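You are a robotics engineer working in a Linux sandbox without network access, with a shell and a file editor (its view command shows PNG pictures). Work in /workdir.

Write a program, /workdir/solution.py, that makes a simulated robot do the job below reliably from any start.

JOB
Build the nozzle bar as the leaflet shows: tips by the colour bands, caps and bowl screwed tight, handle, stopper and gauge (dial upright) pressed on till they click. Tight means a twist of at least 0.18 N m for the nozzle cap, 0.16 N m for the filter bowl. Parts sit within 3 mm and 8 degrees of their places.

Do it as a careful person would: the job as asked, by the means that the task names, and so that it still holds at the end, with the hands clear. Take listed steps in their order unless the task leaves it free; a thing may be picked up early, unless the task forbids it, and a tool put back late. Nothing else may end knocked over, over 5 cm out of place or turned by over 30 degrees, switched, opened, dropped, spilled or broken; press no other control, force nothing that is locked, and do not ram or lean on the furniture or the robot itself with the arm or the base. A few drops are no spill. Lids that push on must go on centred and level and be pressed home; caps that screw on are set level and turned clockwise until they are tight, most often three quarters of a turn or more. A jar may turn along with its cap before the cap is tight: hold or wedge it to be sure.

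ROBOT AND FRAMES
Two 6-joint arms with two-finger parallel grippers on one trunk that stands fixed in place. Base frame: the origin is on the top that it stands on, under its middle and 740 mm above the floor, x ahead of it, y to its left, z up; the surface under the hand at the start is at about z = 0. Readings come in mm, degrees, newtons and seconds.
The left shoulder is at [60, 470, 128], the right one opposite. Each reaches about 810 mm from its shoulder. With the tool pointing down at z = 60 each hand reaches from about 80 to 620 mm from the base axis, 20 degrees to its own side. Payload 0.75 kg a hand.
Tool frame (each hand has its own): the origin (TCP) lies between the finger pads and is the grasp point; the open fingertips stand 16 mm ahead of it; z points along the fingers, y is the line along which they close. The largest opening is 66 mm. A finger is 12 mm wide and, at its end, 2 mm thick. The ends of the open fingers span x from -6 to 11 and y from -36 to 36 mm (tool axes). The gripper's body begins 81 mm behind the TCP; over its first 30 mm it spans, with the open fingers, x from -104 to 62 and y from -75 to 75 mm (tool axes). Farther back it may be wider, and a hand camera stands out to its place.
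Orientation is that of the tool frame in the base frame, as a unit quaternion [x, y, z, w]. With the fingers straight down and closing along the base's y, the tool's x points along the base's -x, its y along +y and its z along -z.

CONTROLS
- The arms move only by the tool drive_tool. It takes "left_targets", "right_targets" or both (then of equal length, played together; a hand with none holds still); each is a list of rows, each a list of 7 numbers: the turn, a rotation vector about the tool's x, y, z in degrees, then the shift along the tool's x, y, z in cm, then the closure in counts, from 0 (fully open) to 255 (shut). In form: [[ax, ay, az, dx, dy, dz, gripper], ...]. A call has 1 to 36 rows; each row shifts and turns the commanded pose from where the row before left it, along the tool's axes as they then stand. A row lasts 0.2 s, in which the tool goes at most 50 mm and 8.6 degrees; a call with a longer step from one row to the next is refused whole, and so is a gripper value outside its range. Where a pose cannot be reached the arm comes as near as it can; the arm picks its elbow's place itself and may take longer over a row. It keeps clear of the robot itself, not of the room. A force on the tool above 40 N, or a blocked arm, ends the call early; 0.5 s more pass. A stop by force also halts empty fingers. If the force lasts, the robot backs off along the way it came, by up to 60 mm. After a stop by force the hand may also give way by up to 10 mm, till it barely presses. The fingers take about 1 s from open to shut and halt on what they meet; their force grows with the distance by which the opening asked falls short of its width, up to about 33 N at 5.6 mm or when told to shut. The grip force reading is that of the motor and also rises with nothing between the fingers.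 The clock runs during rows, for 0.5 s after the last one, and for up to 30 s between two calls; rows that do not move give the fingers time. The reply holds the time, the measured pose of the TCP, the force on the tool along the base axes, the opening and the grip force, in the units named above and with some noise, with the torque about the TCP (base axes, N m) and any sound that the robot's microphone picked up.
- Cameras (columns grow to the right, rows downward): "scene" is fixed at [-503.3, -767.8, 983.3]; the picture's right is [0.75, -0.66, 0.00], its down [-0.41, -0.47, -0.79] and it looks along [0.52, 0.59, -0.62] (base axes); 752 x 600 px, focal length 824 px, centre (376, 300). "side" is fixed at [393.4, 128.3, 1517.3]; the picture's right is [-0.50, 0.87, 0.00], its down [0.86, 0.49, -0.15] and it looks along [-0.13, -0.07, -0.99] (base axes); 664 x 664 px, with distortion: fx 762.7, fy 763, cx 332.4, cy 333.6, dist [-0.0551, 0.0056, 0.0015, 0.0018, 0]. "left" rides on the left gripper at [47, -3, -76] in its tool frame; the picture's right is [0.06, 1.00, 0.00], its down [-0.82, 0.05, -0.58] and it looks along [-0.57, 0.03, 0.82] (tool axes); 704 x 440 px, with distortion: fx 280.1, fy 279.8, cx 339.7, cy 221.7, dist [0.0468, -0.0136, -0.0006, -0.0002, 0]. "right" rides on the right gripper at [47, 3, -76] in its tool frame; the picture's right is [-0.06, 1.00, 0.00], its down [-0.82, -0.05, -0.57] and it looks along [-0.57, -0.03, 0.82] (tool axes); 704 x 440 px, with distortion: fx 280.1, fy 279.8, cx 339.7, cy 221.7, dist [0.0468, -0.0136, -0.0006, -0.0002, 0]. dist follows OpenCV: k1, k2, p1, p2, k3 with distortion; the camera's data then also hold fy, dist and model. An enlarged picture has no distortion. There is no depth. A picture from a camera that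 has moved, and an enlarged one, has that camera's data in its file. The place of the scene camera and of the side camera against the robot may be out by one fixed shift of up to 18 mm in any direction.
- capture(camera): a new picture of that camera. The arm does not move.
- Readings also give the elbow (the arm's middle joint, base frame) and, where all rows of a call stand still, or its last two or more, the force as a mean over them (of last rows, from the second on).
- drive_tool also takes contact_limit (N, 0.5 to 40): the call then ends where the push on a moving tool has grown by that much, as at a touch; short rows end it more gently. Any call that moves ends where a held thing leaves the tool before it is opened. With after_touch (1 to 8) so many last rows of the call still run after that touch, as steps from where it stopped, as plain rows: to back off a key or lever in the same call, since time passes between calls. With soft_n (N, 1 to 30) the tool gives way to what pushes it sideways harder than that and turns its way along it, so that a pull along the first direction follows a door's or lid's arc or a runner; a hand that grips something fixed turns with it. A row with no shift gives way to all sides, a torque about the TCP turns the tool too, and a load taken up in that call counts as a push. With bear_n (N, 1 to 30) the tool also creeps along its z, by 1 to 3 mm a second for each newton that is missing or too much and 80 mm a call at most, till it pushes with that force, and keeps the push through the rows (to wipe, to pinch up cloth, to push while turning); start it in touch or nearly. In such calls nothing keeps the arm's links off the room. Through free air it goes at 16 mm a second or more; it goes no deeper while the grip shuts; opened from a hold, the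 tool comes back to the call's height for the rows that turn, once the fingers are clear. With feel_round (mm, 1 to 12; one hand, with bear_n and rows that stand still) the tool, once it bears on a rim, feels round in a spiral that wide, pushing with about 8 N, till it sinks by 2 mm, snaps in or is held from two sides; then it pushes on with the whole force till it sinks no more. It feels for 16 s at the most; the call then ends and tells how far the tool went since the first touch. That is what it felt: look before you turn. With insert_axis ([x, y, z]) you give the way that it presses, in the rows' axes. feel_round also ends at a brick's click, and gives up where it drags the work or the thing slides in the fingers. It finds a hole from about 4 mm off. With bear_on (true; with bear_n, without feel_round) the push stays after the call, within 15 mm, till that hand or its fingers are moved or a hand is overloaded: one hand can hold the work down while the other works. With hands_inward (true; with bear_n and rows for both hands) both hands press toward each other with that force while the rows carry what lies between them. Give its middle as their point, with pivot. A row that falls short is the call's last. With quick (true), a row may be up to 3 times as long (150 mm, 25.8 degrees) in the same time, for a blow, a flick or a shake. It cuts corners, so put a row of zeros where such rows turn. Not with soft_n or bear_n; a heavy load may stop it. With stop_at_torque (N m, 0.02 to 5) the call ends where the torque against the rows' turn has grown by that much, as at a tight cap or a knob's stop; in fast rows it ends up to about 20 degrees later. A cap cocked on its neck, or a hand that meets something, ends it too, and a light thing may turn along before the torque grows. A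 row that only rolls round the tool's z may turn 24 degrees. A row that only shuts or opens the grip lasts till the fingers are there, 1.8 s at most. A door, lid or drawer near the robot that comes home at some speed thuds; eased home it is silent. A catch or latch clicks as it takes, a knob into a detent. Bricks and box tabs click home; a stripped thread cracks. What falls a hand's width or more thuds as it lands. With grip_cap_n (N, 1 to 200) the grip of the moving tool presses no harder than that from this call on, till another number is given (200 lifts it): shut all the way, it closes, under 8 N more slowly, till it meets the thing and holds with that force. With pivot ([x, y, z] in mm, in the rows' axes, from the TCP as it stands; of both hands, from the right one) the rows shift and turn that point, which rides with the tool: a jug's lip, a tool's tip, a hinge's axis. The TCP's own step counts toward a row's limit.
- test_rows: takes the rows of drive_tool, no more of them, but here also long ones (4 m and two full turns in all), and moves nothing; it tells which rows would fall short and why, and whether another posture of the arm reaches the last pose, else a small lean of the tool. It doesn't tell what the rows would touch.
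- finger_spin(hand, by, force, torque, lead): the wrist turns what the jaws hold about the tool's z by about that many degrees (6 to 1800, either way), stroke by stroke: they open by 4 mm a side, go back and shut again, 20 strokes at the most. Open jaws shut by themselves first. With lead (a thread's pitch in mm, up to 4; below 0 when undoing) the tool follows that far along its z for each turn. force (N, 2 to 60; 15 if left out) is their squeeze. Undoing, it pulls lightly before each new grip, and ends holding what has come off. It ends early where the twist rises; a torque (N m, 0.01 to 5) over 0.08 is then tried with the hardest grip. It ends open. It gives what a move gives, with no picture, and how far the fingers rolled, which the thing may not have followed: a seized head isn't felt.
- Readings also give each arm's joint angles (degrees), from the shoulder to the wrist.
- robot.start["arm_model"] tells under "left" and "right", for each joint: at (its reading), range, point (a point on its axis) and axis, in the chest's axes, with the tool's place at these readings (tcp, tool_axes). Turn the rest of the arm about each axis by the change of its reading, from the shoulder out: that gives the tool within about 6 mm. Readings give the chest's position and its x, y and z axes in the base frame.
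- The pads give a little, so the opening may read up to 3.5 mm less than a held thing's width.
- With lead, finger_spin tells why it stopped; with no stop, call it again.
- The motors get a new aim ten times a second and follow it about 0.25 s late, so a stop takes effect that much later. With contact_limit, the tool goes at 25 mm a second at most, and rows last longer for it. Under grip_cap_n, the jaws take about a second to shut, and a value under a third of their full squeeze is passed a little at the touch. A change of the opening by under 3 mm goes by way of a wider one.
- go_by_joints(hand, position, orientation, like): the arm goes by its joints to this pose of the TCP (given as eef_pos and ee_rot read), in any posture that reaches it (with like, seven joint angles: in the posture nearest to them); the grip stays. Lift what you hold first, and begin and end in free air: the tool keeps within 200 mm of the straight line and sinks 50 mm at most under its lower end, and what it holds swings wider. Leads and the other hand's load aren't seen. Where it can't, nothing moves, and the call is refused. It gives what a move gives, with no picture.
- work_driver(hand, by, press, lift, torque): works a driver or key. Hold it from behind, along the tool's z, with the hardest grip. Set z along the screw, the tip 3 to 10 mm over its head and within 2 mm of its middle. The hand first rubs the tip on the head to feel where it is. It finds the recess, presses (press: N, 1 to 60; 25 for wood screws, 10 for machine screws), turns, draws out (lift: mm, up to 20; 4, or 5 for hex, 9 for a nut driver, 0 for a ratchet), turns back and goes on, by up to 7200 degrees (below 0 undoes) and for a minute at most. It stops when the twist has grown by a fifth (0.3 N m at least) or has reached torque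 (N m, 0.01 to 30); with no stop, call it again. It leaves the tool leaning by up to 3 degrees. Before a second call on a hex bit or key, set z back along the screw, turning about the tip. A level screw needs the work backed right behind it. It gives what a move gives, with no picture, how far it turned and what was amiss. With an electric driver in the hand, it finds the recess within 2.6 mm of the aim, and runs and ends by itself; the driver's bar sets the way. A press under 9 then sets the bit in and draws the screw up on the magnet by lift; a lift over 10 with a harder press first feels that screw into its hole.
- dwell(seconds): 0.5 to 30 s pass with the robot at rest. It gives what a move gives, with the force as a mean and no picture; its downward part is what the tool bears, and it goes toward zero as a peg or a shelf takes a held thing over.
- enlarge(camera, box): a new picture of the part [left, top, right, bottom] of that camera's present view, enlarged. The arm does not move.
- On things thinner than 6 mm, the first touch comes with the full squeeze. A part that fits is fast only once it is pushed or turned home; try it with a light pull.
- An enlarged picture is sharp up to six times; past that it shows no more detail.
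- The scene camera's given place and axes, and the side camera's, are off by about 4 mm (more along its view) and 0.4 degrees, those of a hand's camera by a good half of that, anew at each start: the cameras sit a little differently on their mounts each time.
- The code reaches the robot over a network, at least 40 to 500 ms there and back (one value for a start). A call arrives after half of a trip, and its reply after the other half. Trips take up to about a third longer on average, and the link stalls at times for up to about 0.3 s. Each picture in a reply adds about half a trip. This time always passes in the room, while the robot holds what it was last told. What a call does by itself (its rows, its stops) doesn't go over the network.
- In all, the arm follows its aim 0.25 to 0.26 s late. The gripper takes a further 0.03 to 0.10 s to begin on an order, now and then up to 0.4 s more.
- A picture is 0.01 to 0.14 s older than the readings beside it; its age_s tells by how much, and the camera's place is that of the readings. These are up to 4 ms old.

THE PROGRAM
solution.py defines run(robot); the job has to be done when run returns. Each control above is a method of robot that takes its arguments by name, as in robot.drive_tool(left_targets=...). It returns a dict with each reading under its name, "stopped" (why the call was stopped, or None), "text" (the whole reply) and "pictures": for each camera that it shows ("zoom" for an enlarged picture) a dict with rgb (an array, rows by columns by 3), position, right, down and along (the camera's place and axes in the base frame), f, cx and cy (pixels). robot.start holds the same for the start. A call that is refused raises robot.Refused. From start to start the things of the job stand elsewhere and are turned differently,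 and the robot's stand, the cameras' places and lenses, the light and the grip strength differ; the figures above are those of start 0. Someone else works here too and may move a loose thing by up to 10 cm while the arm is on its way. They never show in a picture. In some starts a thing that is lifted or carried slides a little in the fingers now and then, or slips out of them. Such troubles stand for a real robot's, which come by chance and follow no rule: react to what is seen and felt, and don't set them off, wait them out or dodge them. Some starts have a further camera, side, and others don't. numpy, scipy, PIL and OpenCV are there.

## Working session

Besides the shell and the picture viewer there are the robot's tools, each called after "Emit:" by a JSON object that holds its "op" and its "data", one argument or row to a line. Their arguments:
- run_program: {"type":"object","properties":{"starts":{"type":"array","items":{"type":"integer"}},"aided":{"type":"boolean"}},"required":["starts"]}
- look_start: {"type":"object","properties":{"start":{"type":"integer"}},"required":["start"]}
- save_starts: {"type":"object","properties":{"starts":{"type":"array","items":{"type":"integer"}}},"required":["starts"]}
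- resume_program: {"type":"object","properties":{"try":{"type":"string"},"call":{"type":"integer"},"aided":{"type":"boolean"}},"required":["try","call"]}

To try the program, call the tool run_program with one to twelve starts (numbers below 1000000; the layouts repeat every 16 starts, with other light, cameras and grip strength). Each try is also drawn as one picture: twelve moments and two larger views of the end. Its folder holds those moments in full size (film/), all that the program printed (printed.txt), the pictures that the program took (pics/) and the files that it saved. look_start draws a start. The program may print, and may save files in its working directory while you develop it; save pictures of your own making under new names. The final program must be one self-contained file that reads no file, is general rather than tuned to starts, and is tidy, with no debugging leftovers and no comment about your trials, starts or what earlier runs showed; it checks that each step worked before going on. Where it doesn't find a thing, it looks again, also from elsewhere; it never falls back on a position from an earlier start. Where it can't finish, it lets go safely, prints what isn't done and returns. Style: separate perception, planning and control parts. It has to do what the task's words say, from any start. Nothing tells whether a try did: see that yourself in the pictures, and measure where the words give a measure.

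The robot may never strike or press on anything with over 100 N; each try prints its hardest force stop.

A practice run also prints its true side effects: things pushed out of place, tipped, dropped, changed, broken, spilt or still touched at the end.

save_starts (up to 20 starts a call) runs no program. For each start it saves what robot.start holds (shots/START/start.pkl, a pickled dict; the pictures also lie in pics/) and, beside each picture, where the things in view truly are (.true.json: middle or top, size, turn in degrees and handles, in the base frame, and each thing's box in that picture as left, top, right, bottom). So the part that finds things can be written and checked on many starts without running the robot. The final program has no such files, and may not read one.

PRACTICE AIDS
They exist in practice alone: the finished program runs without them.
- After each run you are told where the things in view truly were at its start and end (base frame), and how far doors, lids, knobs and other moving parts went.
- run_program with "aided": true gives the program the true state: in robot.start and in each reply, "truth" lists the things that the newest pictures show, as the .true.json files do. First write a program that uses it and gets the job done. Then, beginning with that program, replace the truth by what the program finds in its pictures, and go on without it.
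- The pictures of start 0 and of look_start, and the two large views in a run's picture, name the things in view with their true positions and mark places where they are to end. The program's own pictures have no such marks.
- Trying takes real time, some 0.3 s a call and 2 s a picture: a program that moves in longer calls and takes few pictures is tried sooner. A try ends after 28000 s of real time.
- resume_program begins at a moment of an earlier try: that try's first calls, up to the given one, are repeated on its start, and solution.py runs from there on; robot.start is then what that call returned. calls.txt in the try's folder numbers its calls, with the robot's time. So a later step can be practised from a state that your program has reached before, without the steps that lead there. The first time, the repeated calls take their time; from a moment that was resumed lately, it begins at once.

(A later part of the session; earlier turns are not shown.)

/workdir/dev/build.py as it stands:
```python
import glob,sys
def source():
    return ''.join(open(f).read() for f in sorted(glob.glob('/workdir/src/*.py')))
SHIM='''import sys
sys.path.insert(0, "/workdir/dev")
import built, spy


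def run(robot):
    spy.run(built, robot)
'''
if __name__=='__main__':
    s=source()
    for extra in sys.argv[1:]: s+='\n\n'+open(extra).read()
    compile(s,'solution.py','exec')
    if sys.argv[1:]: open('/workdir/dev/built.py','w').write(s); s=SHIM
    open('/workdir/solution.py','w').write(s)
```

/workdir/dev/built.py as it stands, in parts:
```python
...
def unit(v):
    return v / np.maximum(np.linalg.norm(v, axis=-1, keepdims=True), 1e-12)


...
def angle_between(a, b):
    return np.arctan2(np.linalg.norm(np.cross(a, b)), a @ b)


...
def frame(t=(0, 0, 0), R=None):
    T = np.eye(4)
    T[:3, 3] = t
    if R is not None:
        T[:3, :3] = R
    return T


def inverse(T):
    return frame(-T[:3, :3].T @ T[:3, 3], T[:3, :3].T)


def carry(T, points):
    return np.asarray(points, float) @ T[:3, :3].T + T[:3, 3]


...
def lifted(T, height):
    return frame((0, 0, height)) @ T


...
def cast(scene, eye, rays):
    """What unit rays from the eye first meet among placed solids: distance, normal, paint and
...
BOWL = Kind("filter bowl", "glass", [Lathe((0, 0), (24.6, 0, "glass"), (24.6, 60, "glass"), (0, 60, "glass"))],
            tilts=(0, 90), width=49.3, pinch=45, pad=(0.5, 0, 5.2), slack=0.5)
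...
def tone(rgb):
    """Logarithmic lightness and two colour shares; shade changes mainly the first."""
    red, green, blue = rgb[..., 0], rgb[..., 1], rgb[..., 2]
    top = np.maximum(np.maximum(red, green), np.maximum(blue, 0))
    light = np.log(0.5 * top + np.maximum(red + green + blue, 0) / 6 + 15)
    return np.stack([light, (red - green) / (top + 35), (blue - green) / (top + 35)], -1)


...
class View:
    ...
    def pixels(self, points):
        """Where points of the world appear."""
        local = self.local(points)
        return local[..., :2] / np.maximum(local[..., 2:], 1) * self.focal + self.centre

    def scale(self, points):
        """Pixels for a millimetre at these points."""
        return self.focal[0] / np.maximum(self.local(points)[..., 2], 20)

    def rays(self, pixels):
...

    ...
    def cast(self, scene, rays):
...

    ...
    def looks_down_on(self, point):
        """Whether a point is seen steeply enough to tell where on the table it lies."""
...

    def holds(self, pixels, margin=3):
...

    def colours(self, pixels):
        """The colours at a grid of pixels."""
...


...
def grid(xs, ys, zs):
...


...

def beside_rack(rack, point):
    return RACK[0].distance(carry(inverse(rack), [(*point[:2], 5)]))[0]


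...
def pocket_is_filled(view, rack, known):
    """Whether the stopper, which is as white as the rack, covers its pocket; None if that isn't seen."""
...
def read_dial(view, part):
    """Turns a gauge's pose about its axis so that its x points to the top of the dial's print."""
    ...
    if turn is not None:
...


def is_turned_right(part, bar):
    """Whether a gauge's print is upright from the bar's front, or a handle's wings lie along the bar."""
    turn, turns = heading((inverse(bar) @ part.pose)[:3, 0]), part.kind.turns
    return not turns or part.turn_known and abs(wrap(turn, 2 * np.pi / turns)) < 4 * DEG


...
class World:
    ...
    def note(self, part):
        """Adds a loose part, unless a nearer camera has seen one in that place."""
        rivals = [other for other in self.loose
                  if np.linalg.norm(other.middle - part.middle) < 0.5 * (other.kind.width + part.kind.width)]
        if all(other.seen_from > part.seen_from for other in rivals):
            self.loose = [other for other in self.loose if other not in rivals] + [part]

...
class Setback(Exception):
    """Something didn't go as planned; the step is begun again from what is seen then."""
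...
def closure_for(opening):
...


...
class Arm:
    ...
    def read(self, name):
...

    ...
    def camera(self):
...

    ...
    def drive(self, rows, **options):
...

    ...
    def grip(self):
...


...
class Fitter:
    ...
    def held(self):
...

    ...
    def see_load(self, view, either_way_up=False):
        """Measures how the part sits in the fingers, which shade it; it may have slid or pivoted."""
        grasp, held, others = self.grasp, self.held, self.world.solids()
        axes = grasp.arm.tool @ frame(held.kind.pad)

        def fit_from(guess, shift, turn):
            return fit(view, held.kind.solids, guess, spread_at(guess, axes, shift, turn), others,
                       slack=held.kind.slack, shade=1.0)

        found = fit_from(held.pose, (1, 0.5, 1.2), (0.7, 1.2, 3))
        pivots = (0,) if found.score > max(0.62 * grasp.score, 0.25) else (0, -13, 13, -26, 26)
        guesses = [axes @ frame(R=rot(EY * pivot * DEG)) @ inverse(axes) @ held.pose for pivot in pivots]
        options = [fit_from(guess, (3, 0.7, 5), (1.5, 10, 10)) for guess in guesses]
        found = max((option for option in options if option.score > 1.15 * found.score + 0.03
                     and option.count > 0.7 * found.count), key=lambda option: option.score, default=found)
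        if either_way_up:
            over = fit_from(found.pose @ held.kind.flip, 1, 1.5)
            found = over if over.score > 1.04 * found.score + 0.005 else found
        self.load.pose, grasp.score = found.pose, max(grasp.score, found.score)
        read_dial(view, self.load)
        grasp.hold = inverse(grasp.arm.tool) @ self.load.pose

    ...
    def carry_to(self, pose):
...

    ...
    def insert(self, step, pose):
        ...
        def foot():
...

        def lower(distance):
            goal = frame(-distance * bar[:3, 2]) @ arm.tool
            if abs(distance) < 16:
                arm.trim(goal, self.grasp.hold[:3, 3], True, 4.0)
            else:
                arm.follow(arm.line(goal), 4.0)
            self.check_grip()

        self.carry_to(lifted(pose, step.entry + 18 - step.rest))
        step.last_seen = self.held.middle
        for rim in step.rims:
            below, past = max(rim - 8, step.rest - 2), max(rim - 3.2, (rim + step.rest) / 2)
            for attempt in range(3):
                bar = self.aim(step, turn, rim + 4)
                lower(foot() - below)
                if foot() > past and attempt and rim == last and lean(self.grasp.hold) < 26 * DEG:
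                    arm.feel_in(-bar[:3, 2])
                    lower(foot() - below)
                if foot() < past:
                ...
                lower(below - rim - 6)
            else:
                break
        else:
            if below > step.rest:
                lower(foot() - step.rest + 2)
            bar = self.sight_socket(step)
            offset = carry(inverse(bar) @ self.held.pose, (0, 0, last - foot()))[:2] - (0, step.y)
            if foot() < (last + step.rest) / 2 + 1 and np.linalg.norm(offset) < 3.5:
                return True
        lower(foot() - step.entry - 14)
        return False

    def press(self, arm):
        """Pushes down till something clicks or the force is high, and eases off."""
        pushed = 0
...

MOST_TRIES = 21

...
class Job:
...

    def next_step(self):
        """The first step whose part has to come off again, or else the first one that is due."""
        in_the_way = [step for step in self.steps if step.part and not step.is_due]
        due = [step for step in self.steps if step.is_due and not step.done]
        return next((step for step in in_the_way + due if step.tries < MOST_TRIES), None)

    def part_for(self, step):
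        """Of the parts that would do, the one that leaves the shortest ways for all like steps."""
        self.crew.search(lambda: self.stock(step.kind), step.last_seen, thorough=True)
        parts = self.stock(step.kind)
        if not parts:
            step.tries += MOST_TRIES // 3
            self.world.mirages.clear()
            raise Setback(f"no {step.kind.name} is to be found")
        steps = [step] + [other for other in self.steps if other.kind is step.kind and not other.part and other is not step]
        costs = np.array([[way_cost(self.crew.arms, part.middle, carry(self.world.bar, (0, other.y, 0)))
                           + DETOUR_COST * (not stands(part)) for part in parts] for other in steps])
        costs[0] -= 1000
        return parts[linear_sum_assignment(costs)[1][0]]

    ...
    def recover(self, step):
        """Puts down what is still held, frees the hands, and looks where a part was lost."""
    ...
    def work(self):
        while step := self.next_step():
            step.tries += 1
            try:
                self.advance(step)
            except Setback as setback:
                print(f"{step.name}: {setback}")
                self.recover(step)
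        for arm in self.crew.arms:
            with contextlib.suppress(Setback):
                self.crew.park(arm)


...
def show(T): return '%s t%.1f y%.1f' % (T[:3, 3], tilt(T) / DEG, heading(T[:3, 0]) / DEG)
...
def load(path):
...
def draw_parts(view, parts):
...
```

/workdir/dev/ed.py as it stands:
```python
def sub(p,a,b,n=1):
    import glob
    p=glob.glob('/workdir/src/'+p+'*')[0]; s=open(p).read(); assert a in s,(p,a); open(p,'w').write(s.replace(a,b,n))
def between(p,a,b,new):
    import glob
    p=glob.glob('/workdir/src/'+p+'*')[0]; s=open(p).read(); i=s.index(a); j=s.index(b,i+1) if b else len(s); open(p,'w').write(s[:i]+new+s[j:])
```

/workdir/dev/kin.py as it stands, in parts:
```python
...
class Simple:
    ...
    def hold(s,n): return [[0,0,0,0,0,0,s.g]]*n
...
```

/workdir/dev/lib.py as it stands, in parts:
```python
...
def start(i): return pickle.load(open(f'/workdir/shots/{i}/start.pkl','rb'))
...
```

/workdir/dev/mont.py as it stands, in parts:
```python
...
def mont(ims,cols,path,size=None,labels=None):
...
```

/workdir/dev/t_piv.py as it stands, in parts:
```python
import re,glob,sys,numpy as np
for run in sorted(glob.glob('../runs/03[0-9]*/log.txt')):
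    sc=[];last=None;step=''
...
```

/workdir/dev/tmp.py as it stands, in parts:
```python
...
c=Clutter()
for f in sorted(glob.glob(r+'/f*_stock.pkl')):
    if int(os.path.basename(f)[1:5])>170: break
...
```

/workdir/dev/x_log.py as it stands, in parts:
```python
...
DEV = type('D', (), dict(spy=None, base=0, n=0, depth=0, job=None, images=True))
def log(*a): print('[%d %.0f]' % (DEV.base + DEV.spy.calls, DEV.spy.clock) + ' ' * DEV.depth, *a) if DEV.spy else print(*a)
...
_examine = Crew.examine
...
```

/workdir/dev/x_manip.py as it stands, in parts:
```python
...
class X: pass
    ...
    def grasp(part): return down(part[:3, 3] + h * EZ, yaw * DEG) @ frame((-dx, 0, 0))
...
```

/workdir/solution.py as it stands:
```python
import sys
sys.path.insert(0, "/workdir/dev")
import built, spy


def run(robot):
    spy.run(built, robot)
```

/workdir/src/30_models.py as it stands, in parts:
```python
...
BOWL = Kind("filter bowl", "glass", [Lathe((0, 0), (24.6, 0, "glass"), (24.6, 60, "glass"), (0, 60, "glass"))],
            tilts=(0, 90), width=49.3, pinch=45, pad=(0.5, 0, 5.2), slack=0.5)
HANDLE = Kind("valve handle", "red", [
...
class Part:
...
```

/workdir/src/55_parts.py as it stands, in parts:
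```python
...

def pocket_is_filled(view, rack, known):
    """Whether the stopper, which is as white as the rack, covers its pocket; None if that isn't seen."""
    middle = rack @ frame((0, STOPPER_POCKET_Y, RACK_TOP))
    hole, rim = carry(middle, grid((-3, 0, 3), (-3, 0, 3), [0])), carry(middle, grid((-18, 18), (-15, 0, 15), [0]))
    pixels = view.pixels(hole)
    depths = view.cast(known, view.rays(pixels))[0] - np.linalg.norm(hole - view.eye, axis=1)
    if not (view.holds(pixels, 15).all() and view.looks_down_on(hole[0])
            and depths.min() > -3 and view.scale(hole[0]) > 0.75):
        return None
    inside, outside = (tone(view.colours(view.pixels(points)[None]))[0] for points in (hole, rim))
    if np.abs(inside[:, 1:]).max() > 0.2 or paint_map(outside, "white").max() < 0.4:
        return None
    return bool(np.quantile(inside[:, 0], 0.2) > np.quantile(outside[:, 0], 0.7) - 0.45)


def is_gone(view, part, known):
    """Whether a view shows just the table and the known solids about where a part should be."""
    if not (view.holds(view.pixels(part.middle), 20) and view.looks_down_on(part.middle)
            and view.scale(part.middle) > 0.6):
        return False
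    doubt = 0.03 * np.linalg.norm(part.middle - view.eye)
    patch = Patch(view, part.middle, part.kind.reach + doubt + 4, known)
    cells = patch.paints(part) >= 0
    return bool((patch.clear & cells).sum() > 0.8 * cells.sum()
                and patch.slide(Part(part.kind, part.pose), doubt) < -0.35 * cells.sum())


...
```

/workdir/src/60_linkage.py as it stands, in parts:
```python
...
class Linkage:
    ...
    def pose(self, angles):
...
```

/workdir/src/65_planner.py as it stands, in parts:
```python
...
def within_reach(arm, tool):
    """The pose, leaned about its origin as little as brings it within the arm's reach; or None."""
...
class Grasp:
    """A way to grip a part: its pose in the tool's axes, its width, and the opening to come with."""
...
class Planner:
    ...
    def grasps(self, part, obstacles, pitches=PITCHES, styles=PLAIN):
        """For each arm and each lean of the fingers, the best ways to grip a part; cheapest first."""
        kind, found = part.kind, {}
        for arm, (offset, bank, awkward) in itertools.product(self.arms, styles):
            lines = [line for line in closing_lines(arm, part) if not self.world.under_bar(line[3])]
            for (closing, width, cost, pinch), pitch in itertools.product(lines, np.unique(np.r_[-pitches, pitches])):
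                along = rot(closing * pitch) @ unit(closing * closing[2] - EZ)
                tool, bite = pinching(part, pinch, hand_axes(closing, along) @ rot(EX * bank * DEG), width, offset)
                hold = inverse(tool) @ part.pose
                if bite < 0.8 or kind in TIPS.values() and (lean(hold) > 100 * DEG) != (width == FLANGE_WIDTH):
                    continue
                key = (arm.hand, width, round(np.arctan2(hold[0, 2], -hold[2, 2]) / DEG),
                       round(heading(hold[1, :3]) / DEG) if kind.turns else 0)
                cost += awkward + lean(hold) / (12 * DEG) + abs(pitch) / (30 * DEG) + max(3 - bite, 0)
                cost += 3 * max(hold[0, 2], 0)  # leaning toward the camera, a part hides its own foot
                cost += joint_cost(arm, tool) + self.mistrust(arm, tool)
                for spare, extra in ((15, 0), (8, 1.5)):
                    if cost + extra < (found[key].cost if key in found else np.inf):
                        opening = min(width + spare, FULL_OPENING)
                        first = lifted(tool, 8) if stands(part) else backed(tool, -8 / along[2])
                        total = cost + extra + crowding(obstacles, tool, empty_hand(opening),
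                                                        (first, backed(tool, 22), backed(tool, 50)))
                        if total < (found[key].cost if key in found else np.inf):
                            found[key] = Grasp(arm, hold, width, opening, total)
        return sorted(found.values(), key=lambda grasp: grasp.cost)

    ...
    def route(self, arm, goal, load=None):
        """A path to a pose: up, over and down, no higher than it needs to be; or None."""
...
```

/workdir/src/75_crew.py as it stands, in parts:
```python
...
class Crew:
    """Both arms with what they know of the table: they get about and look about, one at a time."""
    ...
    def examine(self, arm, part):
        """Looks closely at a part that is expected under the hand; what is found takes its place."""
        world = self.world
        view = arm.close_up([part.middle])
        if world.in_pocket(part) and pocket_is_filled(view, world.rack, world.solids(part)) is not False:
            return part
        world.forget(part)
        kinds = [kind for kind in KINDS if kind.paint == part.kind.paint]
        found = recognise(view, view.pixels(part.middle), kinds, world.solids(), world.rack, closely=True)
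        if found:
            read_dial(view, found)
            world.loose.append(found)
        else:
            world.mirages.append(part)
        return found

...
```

```bash
cd /workdir/dev; python3 - <<'EOF'
from ed import *
sub('80','''        pivots = (0,) if found.score > max(0.62 * grasp.score, 0.25) else (0, -13, 13, -26, 26)
        guesses = [axes @ frame(R=rot(EY * pivot * DEG)) @ inverse(axes) @ held.pose for pivot in pivots]
        options = [fit_from(guess, (3, 0.7, 5), (1.5, 10, 10)) for guess in guesses]
        found = max((option for option in options if option.score > 1.15 * found.score + 0.03
                     and option.count > 0.7 * found.count), key=lambda option: option.score, default=found)
''','''        widest = 0 if found.score > max(0.62 * grasp.score, 0.25) else 26 if found.score > 0.14 else 78
        guesses = [axes @ frame(R=rot(EY * pivot * DEG)) @ inverse(axes) @ held.pose
                   for pivot in range(-widest, widest + 1, 13)]
        options = [fit_from(guess, (3, 0.7, 5), (1.5, 10, 10)) for guess in guesses]
        found = max((option for option in options if outweighs(option, found)),
                    key=lambda option: option.score, default=found)
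''')
sub('55','''def beside_rack(rack, point):''','''def outweighs(option, found):
    """Whether another fit of a part is better by enough; the more it is pivoted, the more that takes."""
    pivot = angle_between(option.pose[:3, 2], found.pose[:3, 2])
    return option.score > (1.12 + pivot / (50 * DEG)) * found.score + 0.03 and option.count > 0.7 * found.count


def beside_rack(rack, point):''')
sub('65','cost += 3 * max(hold[0, 2], 0)','cost += 5 * max(hold[0, 2], 0)')
EOF
cat > t_piv2.py <<'EOF'
from lib import *
import types
ims=[];labs=[]
for run,n,best in (('034_start126',126,.41),('034_start126',139,.41),('034_start126',146,.41),('032_start86',115,.37),('032_start93',114,.38),('032_start93',158,.34),('030_start67',116,.48),('032_start86',70,.59)):
    fs=sorted(glob.glob(f'../runs/{run}/f*_see_load.pkl')); 
    f=[x for x in fs if int(x.split('_')[-3])>=n][0]
    view,solids,guess,cov,others,k=load(f)
    ck=[c for c in sorted(glob.glob(f'../runs/{run}/ck*.pkl')) if c[-8:-4]<=f.split('/f')[-1][:4]][-1]; job=load(ck)
    arm=job.crew.arms[int(view.eye[1]<job.world.bar[1,3])] if run!='032_start86' else job.crew.arms[0]
    tool=view.camera@inverse(arm.mount)
    F=Fitter.__new__(Fitter); F.world=types.SimpleNamespace(solids=lambda:others)
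    F.grasp=Grasp(types.SimpleNamespace(tool=tool),inverse(tool)@guess,19.6,30,0,best); F.load=Part(STRAINER,guess)
    b=show(F.grasp.hold); F.see_load(view); print(f[8:],b,'->',show(F.grasp.hold),round(F.grasp.score,2))
    ims.append(draw_parts(view,[F.load])); labs.append(f[8:32])
mont(ims,4,'../pics/s.png',(390,244),labs)
w,v,part,r=load(glob.glob('../runs/034_start121/f*_469_examine.pkl')[0])
for name,w,v in (('ex',w,v),('stock',*load(glob.glob('../runs/034_start121/f*_303_stock.pkl')[0]))):
    middle = w.rack @ frame((0, STOPPER_POCKET_Y, RACK_TOP))
    hole, rim = carry(middle, grid((-3, 0, 3), (-3, 0, 3), [0])), carry(middle, grid((-18, 18), (-15, 0, 15), [0]))
    print(name,pocket_is_filled(v,w.rack,w.solids(loose=False)),v.pixels(hole[4]),v.scale(hole[0]),tone(v.colours(v.pixels(hole)[None]))[0].T,tone(v.colours(v.pixels(rim)[None]))[0].T)
    im=np.clip(v.rgb,0,255).astype(np.uint8)
    for p in v.pixels(np.vstack([hole,rim])): cv2.circle(im,tuple(int(x) for x in p),1,(255,0,255),-1)
    ims.append(im); labs.append(name)
mont(ims,4,'../pics/s.png',(390,244),labs)
EOF
python3 t_piv2.py
```

```text
034_start126/f0163_126_see_load.pkl [-3.32  0.02 37.31] t166.6 y-128.1 -> [-3.24  0.   37.29] t166.7 y-128.1 0.41
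034_start126/f0174_139_see_load.pkl [-13.76   1.13  35.6 ] t147.9 y-127.8 -> [19.55  0.2  27.69] t140.0 y-125.7 0.41
034_start126/f0177_146_see_load.pkl [-12.48   1.12  36.71] t147.9 y-127.8 -> [19.84  0.23 27.52] t138.5 y-124.5 0.5
032_start86/f0108_115_see_load.pkl [-5.95  0.19 37.75] t166.5 y-62.8 -> [-6.02  0.2  37.78] t166.5 y-62.9 0.37
032_start93/f0126_114_see_load.pkl [-2.6   0.   39.82] t179.9 y-178.7 -> [ 1.9  -0.29 40.11] t171.7 y-179.3 0.39
032_start93/f0178_158_see_load.pkl [-2.18 -0.22 36.25] t170.5 y-122.3 -> [-2.06 -0.18 36.28] t170.7 y-122.4 0.34
030_start67/f0115_116_see_load.pkl [29.82  0.46 21.79] t108.0 y-150.8 -> [28.89  0.28 22.63] t114.1 y-158.0 0.48
032_start86/f0077_070_see_load.pkl [-13.18   2.18  34.61] t147.1 y-4.9 -> [-13.46   1.49  33.87] t146.1 y-3.2 0.59
ex False [354.05 221.33] 4.239805814669433 [[ 4.53  4.46  4.36  4.43  4.51  4.5   4.51  4.62  4.71]
 [ 0.03  0.03  0.06  0.05  0.03  0.05  0.03  0.03  0.04]
 [-0.13 -0.15 -0.2  -0.16 -0.14 -0.17 -0.14 -0.12 -0.13]] [[ 5.47  5.48  5.53  5.52  5.53  5.54]
 [-0.01 -0.02 -0.02 -0.01 -0.02 -0.01]
 [-0.08 -0.07 -0.08 -0.07 -0.08 -0.07]]
stock True [374.71 330.74] 0.8942964635361655 [[ 4.99  5.13  5.3   5.03  5.14  5.25  5.13  5.23  5.32]
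 [-0.01 -0.03 -0.06 -0.01 -0.02 -0.05 -0.02 -0.03 -0.06]
 [-0.09 -0.08 -0.06 -0.1  -0.08 -0.07 -0.09 -0.08 -0.06]] [[ 5.37  5.37  5.37  5.37  5.37  5.37]
 [-0.07 -0.07 -0.08 -0.08 -0.08 -0.08]
 [-0.05 -0.05 -0.05 -0.06 -0.06 -0.05]]
```

View /workdir/pics/s.png

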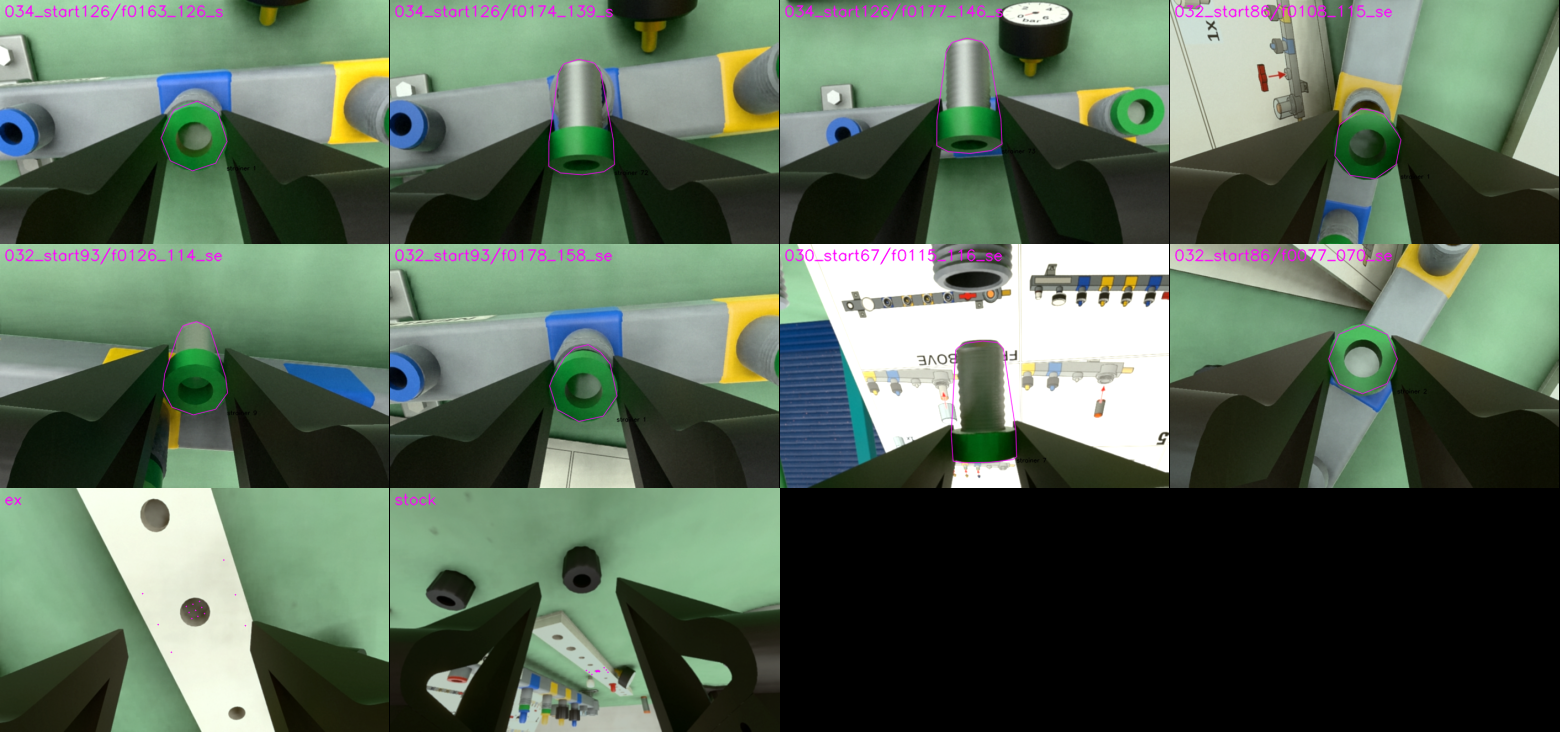

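```bash
cd /workdir/dev; python3 - <<'EOF'
from ed import *
sub('55','''    depths = view.cast(known, view.rays(pixels))[0] - np.linalg.norm(hole - view.eye, axis=1)
    if not (view.holds(pixels, 15).all() and view.looks_down_on(hole[0])
            and depths.min() > -3 and view.scale(hole[0]) > 0.75):
        return None
''','''    depths = view.cast(known, view.rays(pixels))[0] - np.linalg.norm(hole - view.eye, axis=1)
    steepness = unit(view.eye - hole[0])[2]
    if not (view.holds(pixels, 15).all() and depths.min() > -3 and view.scale(hole[0]) * steepness > 0.58):
        return None
''')
sub('55','np.abs(inside[:, 1:]).max() > 0.2','np.abs(inside[:, 1:]).max() > 0.27')
EOF
cat > t_pock.py <<'EOF'
from lib import *
s=open('../src_bak_033/55_parts.py').read(); exec(s[s.index('def pocket_is_filled'):s.index('def is_gone')].replace('pocket_is_filled','old'))
for run in sorted(glob.glob('../runs/03[24]_*')):
    a=b=''
    for f in sorted(glob.glob(run+'/f*_stock.pkl')):
        w,v=load(f); k=w.solids(loose=False); o,n=old(v,w.rack,k),pocket_is_filled(v,w.rack,k)
        if o is not None or n is not None: a+={None:'.',True:'F',False:'e'}[o]; b+={None:'.',True:'F',False:'e'}[n]
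    print(run[8:],int(run.split('start')[1])%16,a,b)
EOF
time python3 t_pock.py
```

```text
032_start80 0 FFFFFFFF FFFFFF.F
032_start83 3 e..e eeee
032_start86 6 .e.eee.e. eeee.ee.e
032_start88 8 eeee eeee
032_start91 11 eeeeeF.e. eeee.Feee
032_start92 12 ..e eee
032_start93 13 ee.eee eeeeee
032_start94 14 FFFFFFFFFFFF FFFFFFFFFFFF
034_start112 0 FFFFFeFFF FFFFF.F.F
034_start114 2 eeee.eeeeeeeeeeee.e eeeee............ee
034_start116 4 eeeee eeeee
034_start117 5 .eeeee.ee ee.eeeeee
034_start119 7 eeeeeeeeFFee eeeeee.e..ee
034_start121 9 ee..F..eee eeee.eeeee
034_start122 10 ee.eeF. eeee.Fe
034_start125 13 e.eeeeee eee.eeee
034_start126 14 FeFeFF FeF.FF
034_start127 15 eee.eeeee eeeeeeeee
real	0m13.441s
user	0m9.683s
sys	0m0.533s
```

```bash
cd /workdir/dev; grep -H -E '^[a-z].*(left the tool|slipped|lost the part)' ../runs/0[23]*/log.txt ../runs/033*/printed.txt | sed 's/..\/runs\///; s/\/log.txt//; s/stopped in.*tool;.*/left the tool/' | uniq -c; cat > t_bs.py <<'EOF'
from lib import *
ims=[];labs=[]
for run in ('034_start116','034_start122','034_start126','034_start112'):
    for f in sorted(glob.glob(f'../runs/{run}/f*_examine.pkl')):
        w,v,p,r=load(f)
        if r and r.kind in (BOWL,SCREEN):
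            c=v.pixels(r.middle).astype(int); im=np.clip(v.rgb,0,255).astype(np.uint8); x=int(np.clip(c[0]-180,0,344)); ims.append(im[0:440,x:x+360]); labs.append(f[8:28])
mont(ims[:8],4,'../pics/s.png',(360,440),labs)
EOF
python3 t_bs.py
```

```text
      1 023_start45:nozzle cap 1: the nozzle cap has slipped from the fingers
      1 023_start45:nozzle cap 1: left the tool
      1 026_start61:yellow tip 3: left the tool
      1 032_start80:strainer 3: left the tool
      1 034_start112:blue tip 4: left the tool
      1 034_start114:nozzle cap 2: left the tool
      1 034_start119:strainer 2: left the tool
      1 034_start121:strainer 1: left the tool
      1 033_start97/printed.txt:nozzle cap 2: the fingers have lost the part
```

View /workdir/pics/s.png

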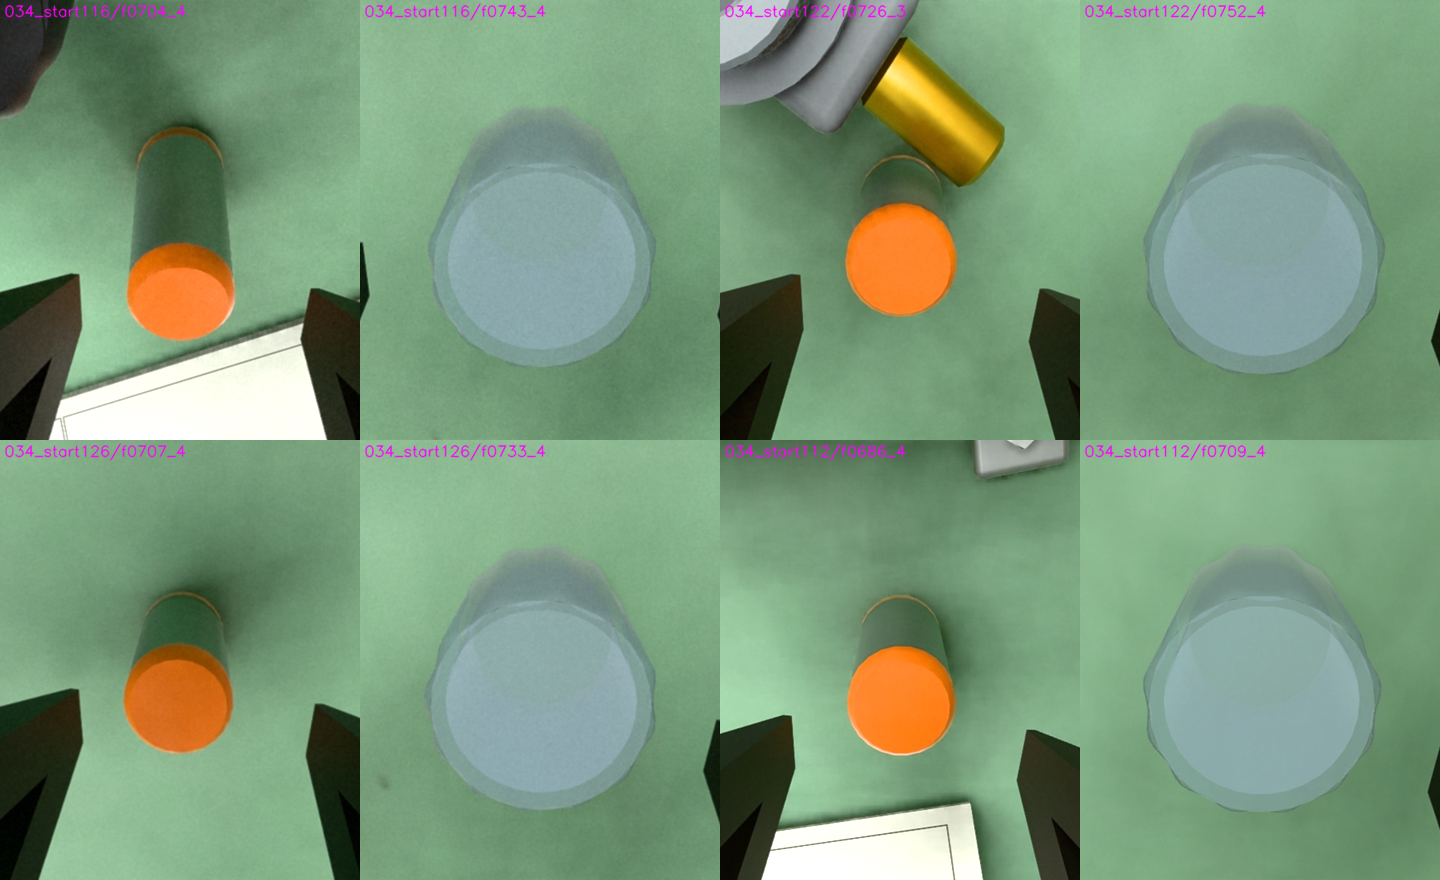

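```bash
cd /workdir/dev; python3 - <<'EOF'
from ed import *
sub('80','''        self.carry_to(lifted(pose, step.entry + 18 - step.rest))
        step.last_seen = self.held.middle
''','''        over = lifted(pose, step.entry + 18 - step.rest)
        self.carry_to(over)
        self.planner.failures.append((arm, self.grasp.tool(over)))
        step.last_seen = self.held.middle
''')
sub('80','''np.linalg.norm(offset) < 3.5:
                return True
        lower(foot() - step.entry - 14)
''','''np.linalg.norm(offset) < 3.5:
                self.planner.failures.pop()
                return True
        lower(foot() - step.entry - 14)
        if step.kind is BOWL and rim == step.entry:  # it bore on the screen, so its closed end is down
            self.grasp.hold = self.grasp.hold @ BOWL.flip
''')
sub('30','''            tilts=(0, 90), width=49.3''','''            tilts=(0, 90, 180), width=49.3''')
sub('55','''def is_turned_right(''','''def keep_way_round(part, earlier):
    """The bowl looks alike from both ends; it is taken to lie the same way round as it did."""
    if part.kind is earlier.kind is BOWL and part.pose[:3, 2] @ earlier.pose[:3, 2] < -0.5:
        part.pose = part.pose @ BOWL.flip


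def is_turned_right(''')
sub('57','''        if all(other.seen_from > part.seen_from for other in rivals):
''','''        for other in rivals:
            keep_way_round(part, other)
        if all(other.seen_from > part.seen_from for other in rivals):
''')
sub('75','''            read_dial(view, found)
            world.loose.append(found)
''','''            read_dial(view, found)
            keep_way_round(found, part)
            world.loose.append(found)
''')
sub('90','''    def next_step(self):
        """The first step whose part has to come off again, or else the first one that is due."""
''','''    def next_step(self, most_tries):
        """The first step whose part has to come off again, or else the first one that is due."""
''')
sub('90','if step.tries < MOST_TRIES), None)','if step.tries < most_tries), None)')
sub('90','MOST_TRIES = 21','''# How many tries a step has before the later ones go on, and in all; a vain search counts for several.
MOST_TRIES, VAIN_SEARCH = (21, 35), 9''')
sub('90','step.tries += MOST_TRIES // 3','step.tries += VAIN_SEARCH')
sub('90','''        while step := self.next_step():
            step.tries += 1
            try:
                self.advance(step)
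            except Setback as setback:
                print(f"{step.name}: {setback}")
                self.recover(step)
''','''        for most_tries in MOST_TRIES:
            while step := self.next_step(most_tries):
                step.tries += 1
                try:
                    self.advance(step)
                except Setback as setback:
                    print(f"{step.name}: {setback}")
                    self.recover(step)
''')
EOF
cat > x_drop.py <<'EOF'
# Practice only: the fingers are opened in the middle of some carries, to exercise the recovery.
DEV.drop_p = 0.3; DEV.dropped = set(); DEV.rng = None; DEV.step = None; DEV.always = ()
_adv2 = Job.advance
def advance(s, step):
    DEV.step = step; return _adv2(s, step)
Job.advance = advance
_move2 = Crew.move
def move(s, arm, goal, load=None):
    if DEV.rng is None: DEV.rng = np.random.default_rng(int(s.robot.start['pictures']['scene']['rgb'][::7, ::7].sum()))
    if load and DEV.step.name not in DEV.dropped:
        DEV.dropped.add(DEV.step.name)
        if DEV.rng.random() < DEV.drop_p or DEV.step.name in DEV.always:
            end = within_reach(arm, goal); path = None if end is None else s.planner.route(arm, end, load)
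            if path:
                rows, trail = arm.rows(path, 35.0); k = min(int(len(rows) * DEV.rng.uniform(.2, .9)), 32)
                wide = closure_for(arm.opening + 10)
                rows = rows[:k] + [r[:6] + [wide] for r in rows[k:k + 2]] + [[0] * 6 + [wide]] * 2
                arm.drive(rows); arm.trail = np.zeros(6); arm.grip()
                log('DROPPED', DEV.step.name, 'at', arm.tool[:3, 3], 'bar', s.world.bar[:3, 3])
                raise Setback('PRACTICE DROP')
    return _move2(s, arm, goal, load)
Crew.move = move
EOF
cat > t_sum.py <<'EOF'
import sys,glob,re,itertools
for run in sorted(glob.glob(f'../runs/{sys.argv[1]}_*')):
    try: L=open(run+'/log.txt').read().splitlines()
    except FileNotFoundError: L=open(run+'/printed.txt').read().splitlines()
    out=[]
    for l in L:
        if 'DROPPED' in l: out.append('DROP '+re.sub(r' +',' ',l.split('DROPPED')[1].split(' bar')[0]).strip())
        elif not l.startswith(('[',' ')) and 'PRACTICE' not in l: out.append(re.sub(r'stopped in row.*left the tool.*','SLIP',l))
    s=' | '.join(k+(f' x{n}' if n>1 else '') for k,n in ((k,len(list(g))) for k,g in itertools.groupby(out)))
    for a,b in (('nozzle ',''),('filter ',''),('pressure ',''),('valve ',''),(" isn't where it was",' gone'),("the fingers haven't got the",'missed'),(' as they should',''),(" can't be gripped where it lay",' NOGRIP'),('the ','')): s=s.replace(a,b)
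    print(run[8:],s,'\n')
EOF
python3 build.py x_log.py x_fine.py x_drop.py; python3 -c "import built"; rm -f ../runs/0[01]*/f*.pkl ../runs/02[0-4]*/f*.pkl
```

```text
(no output)
```

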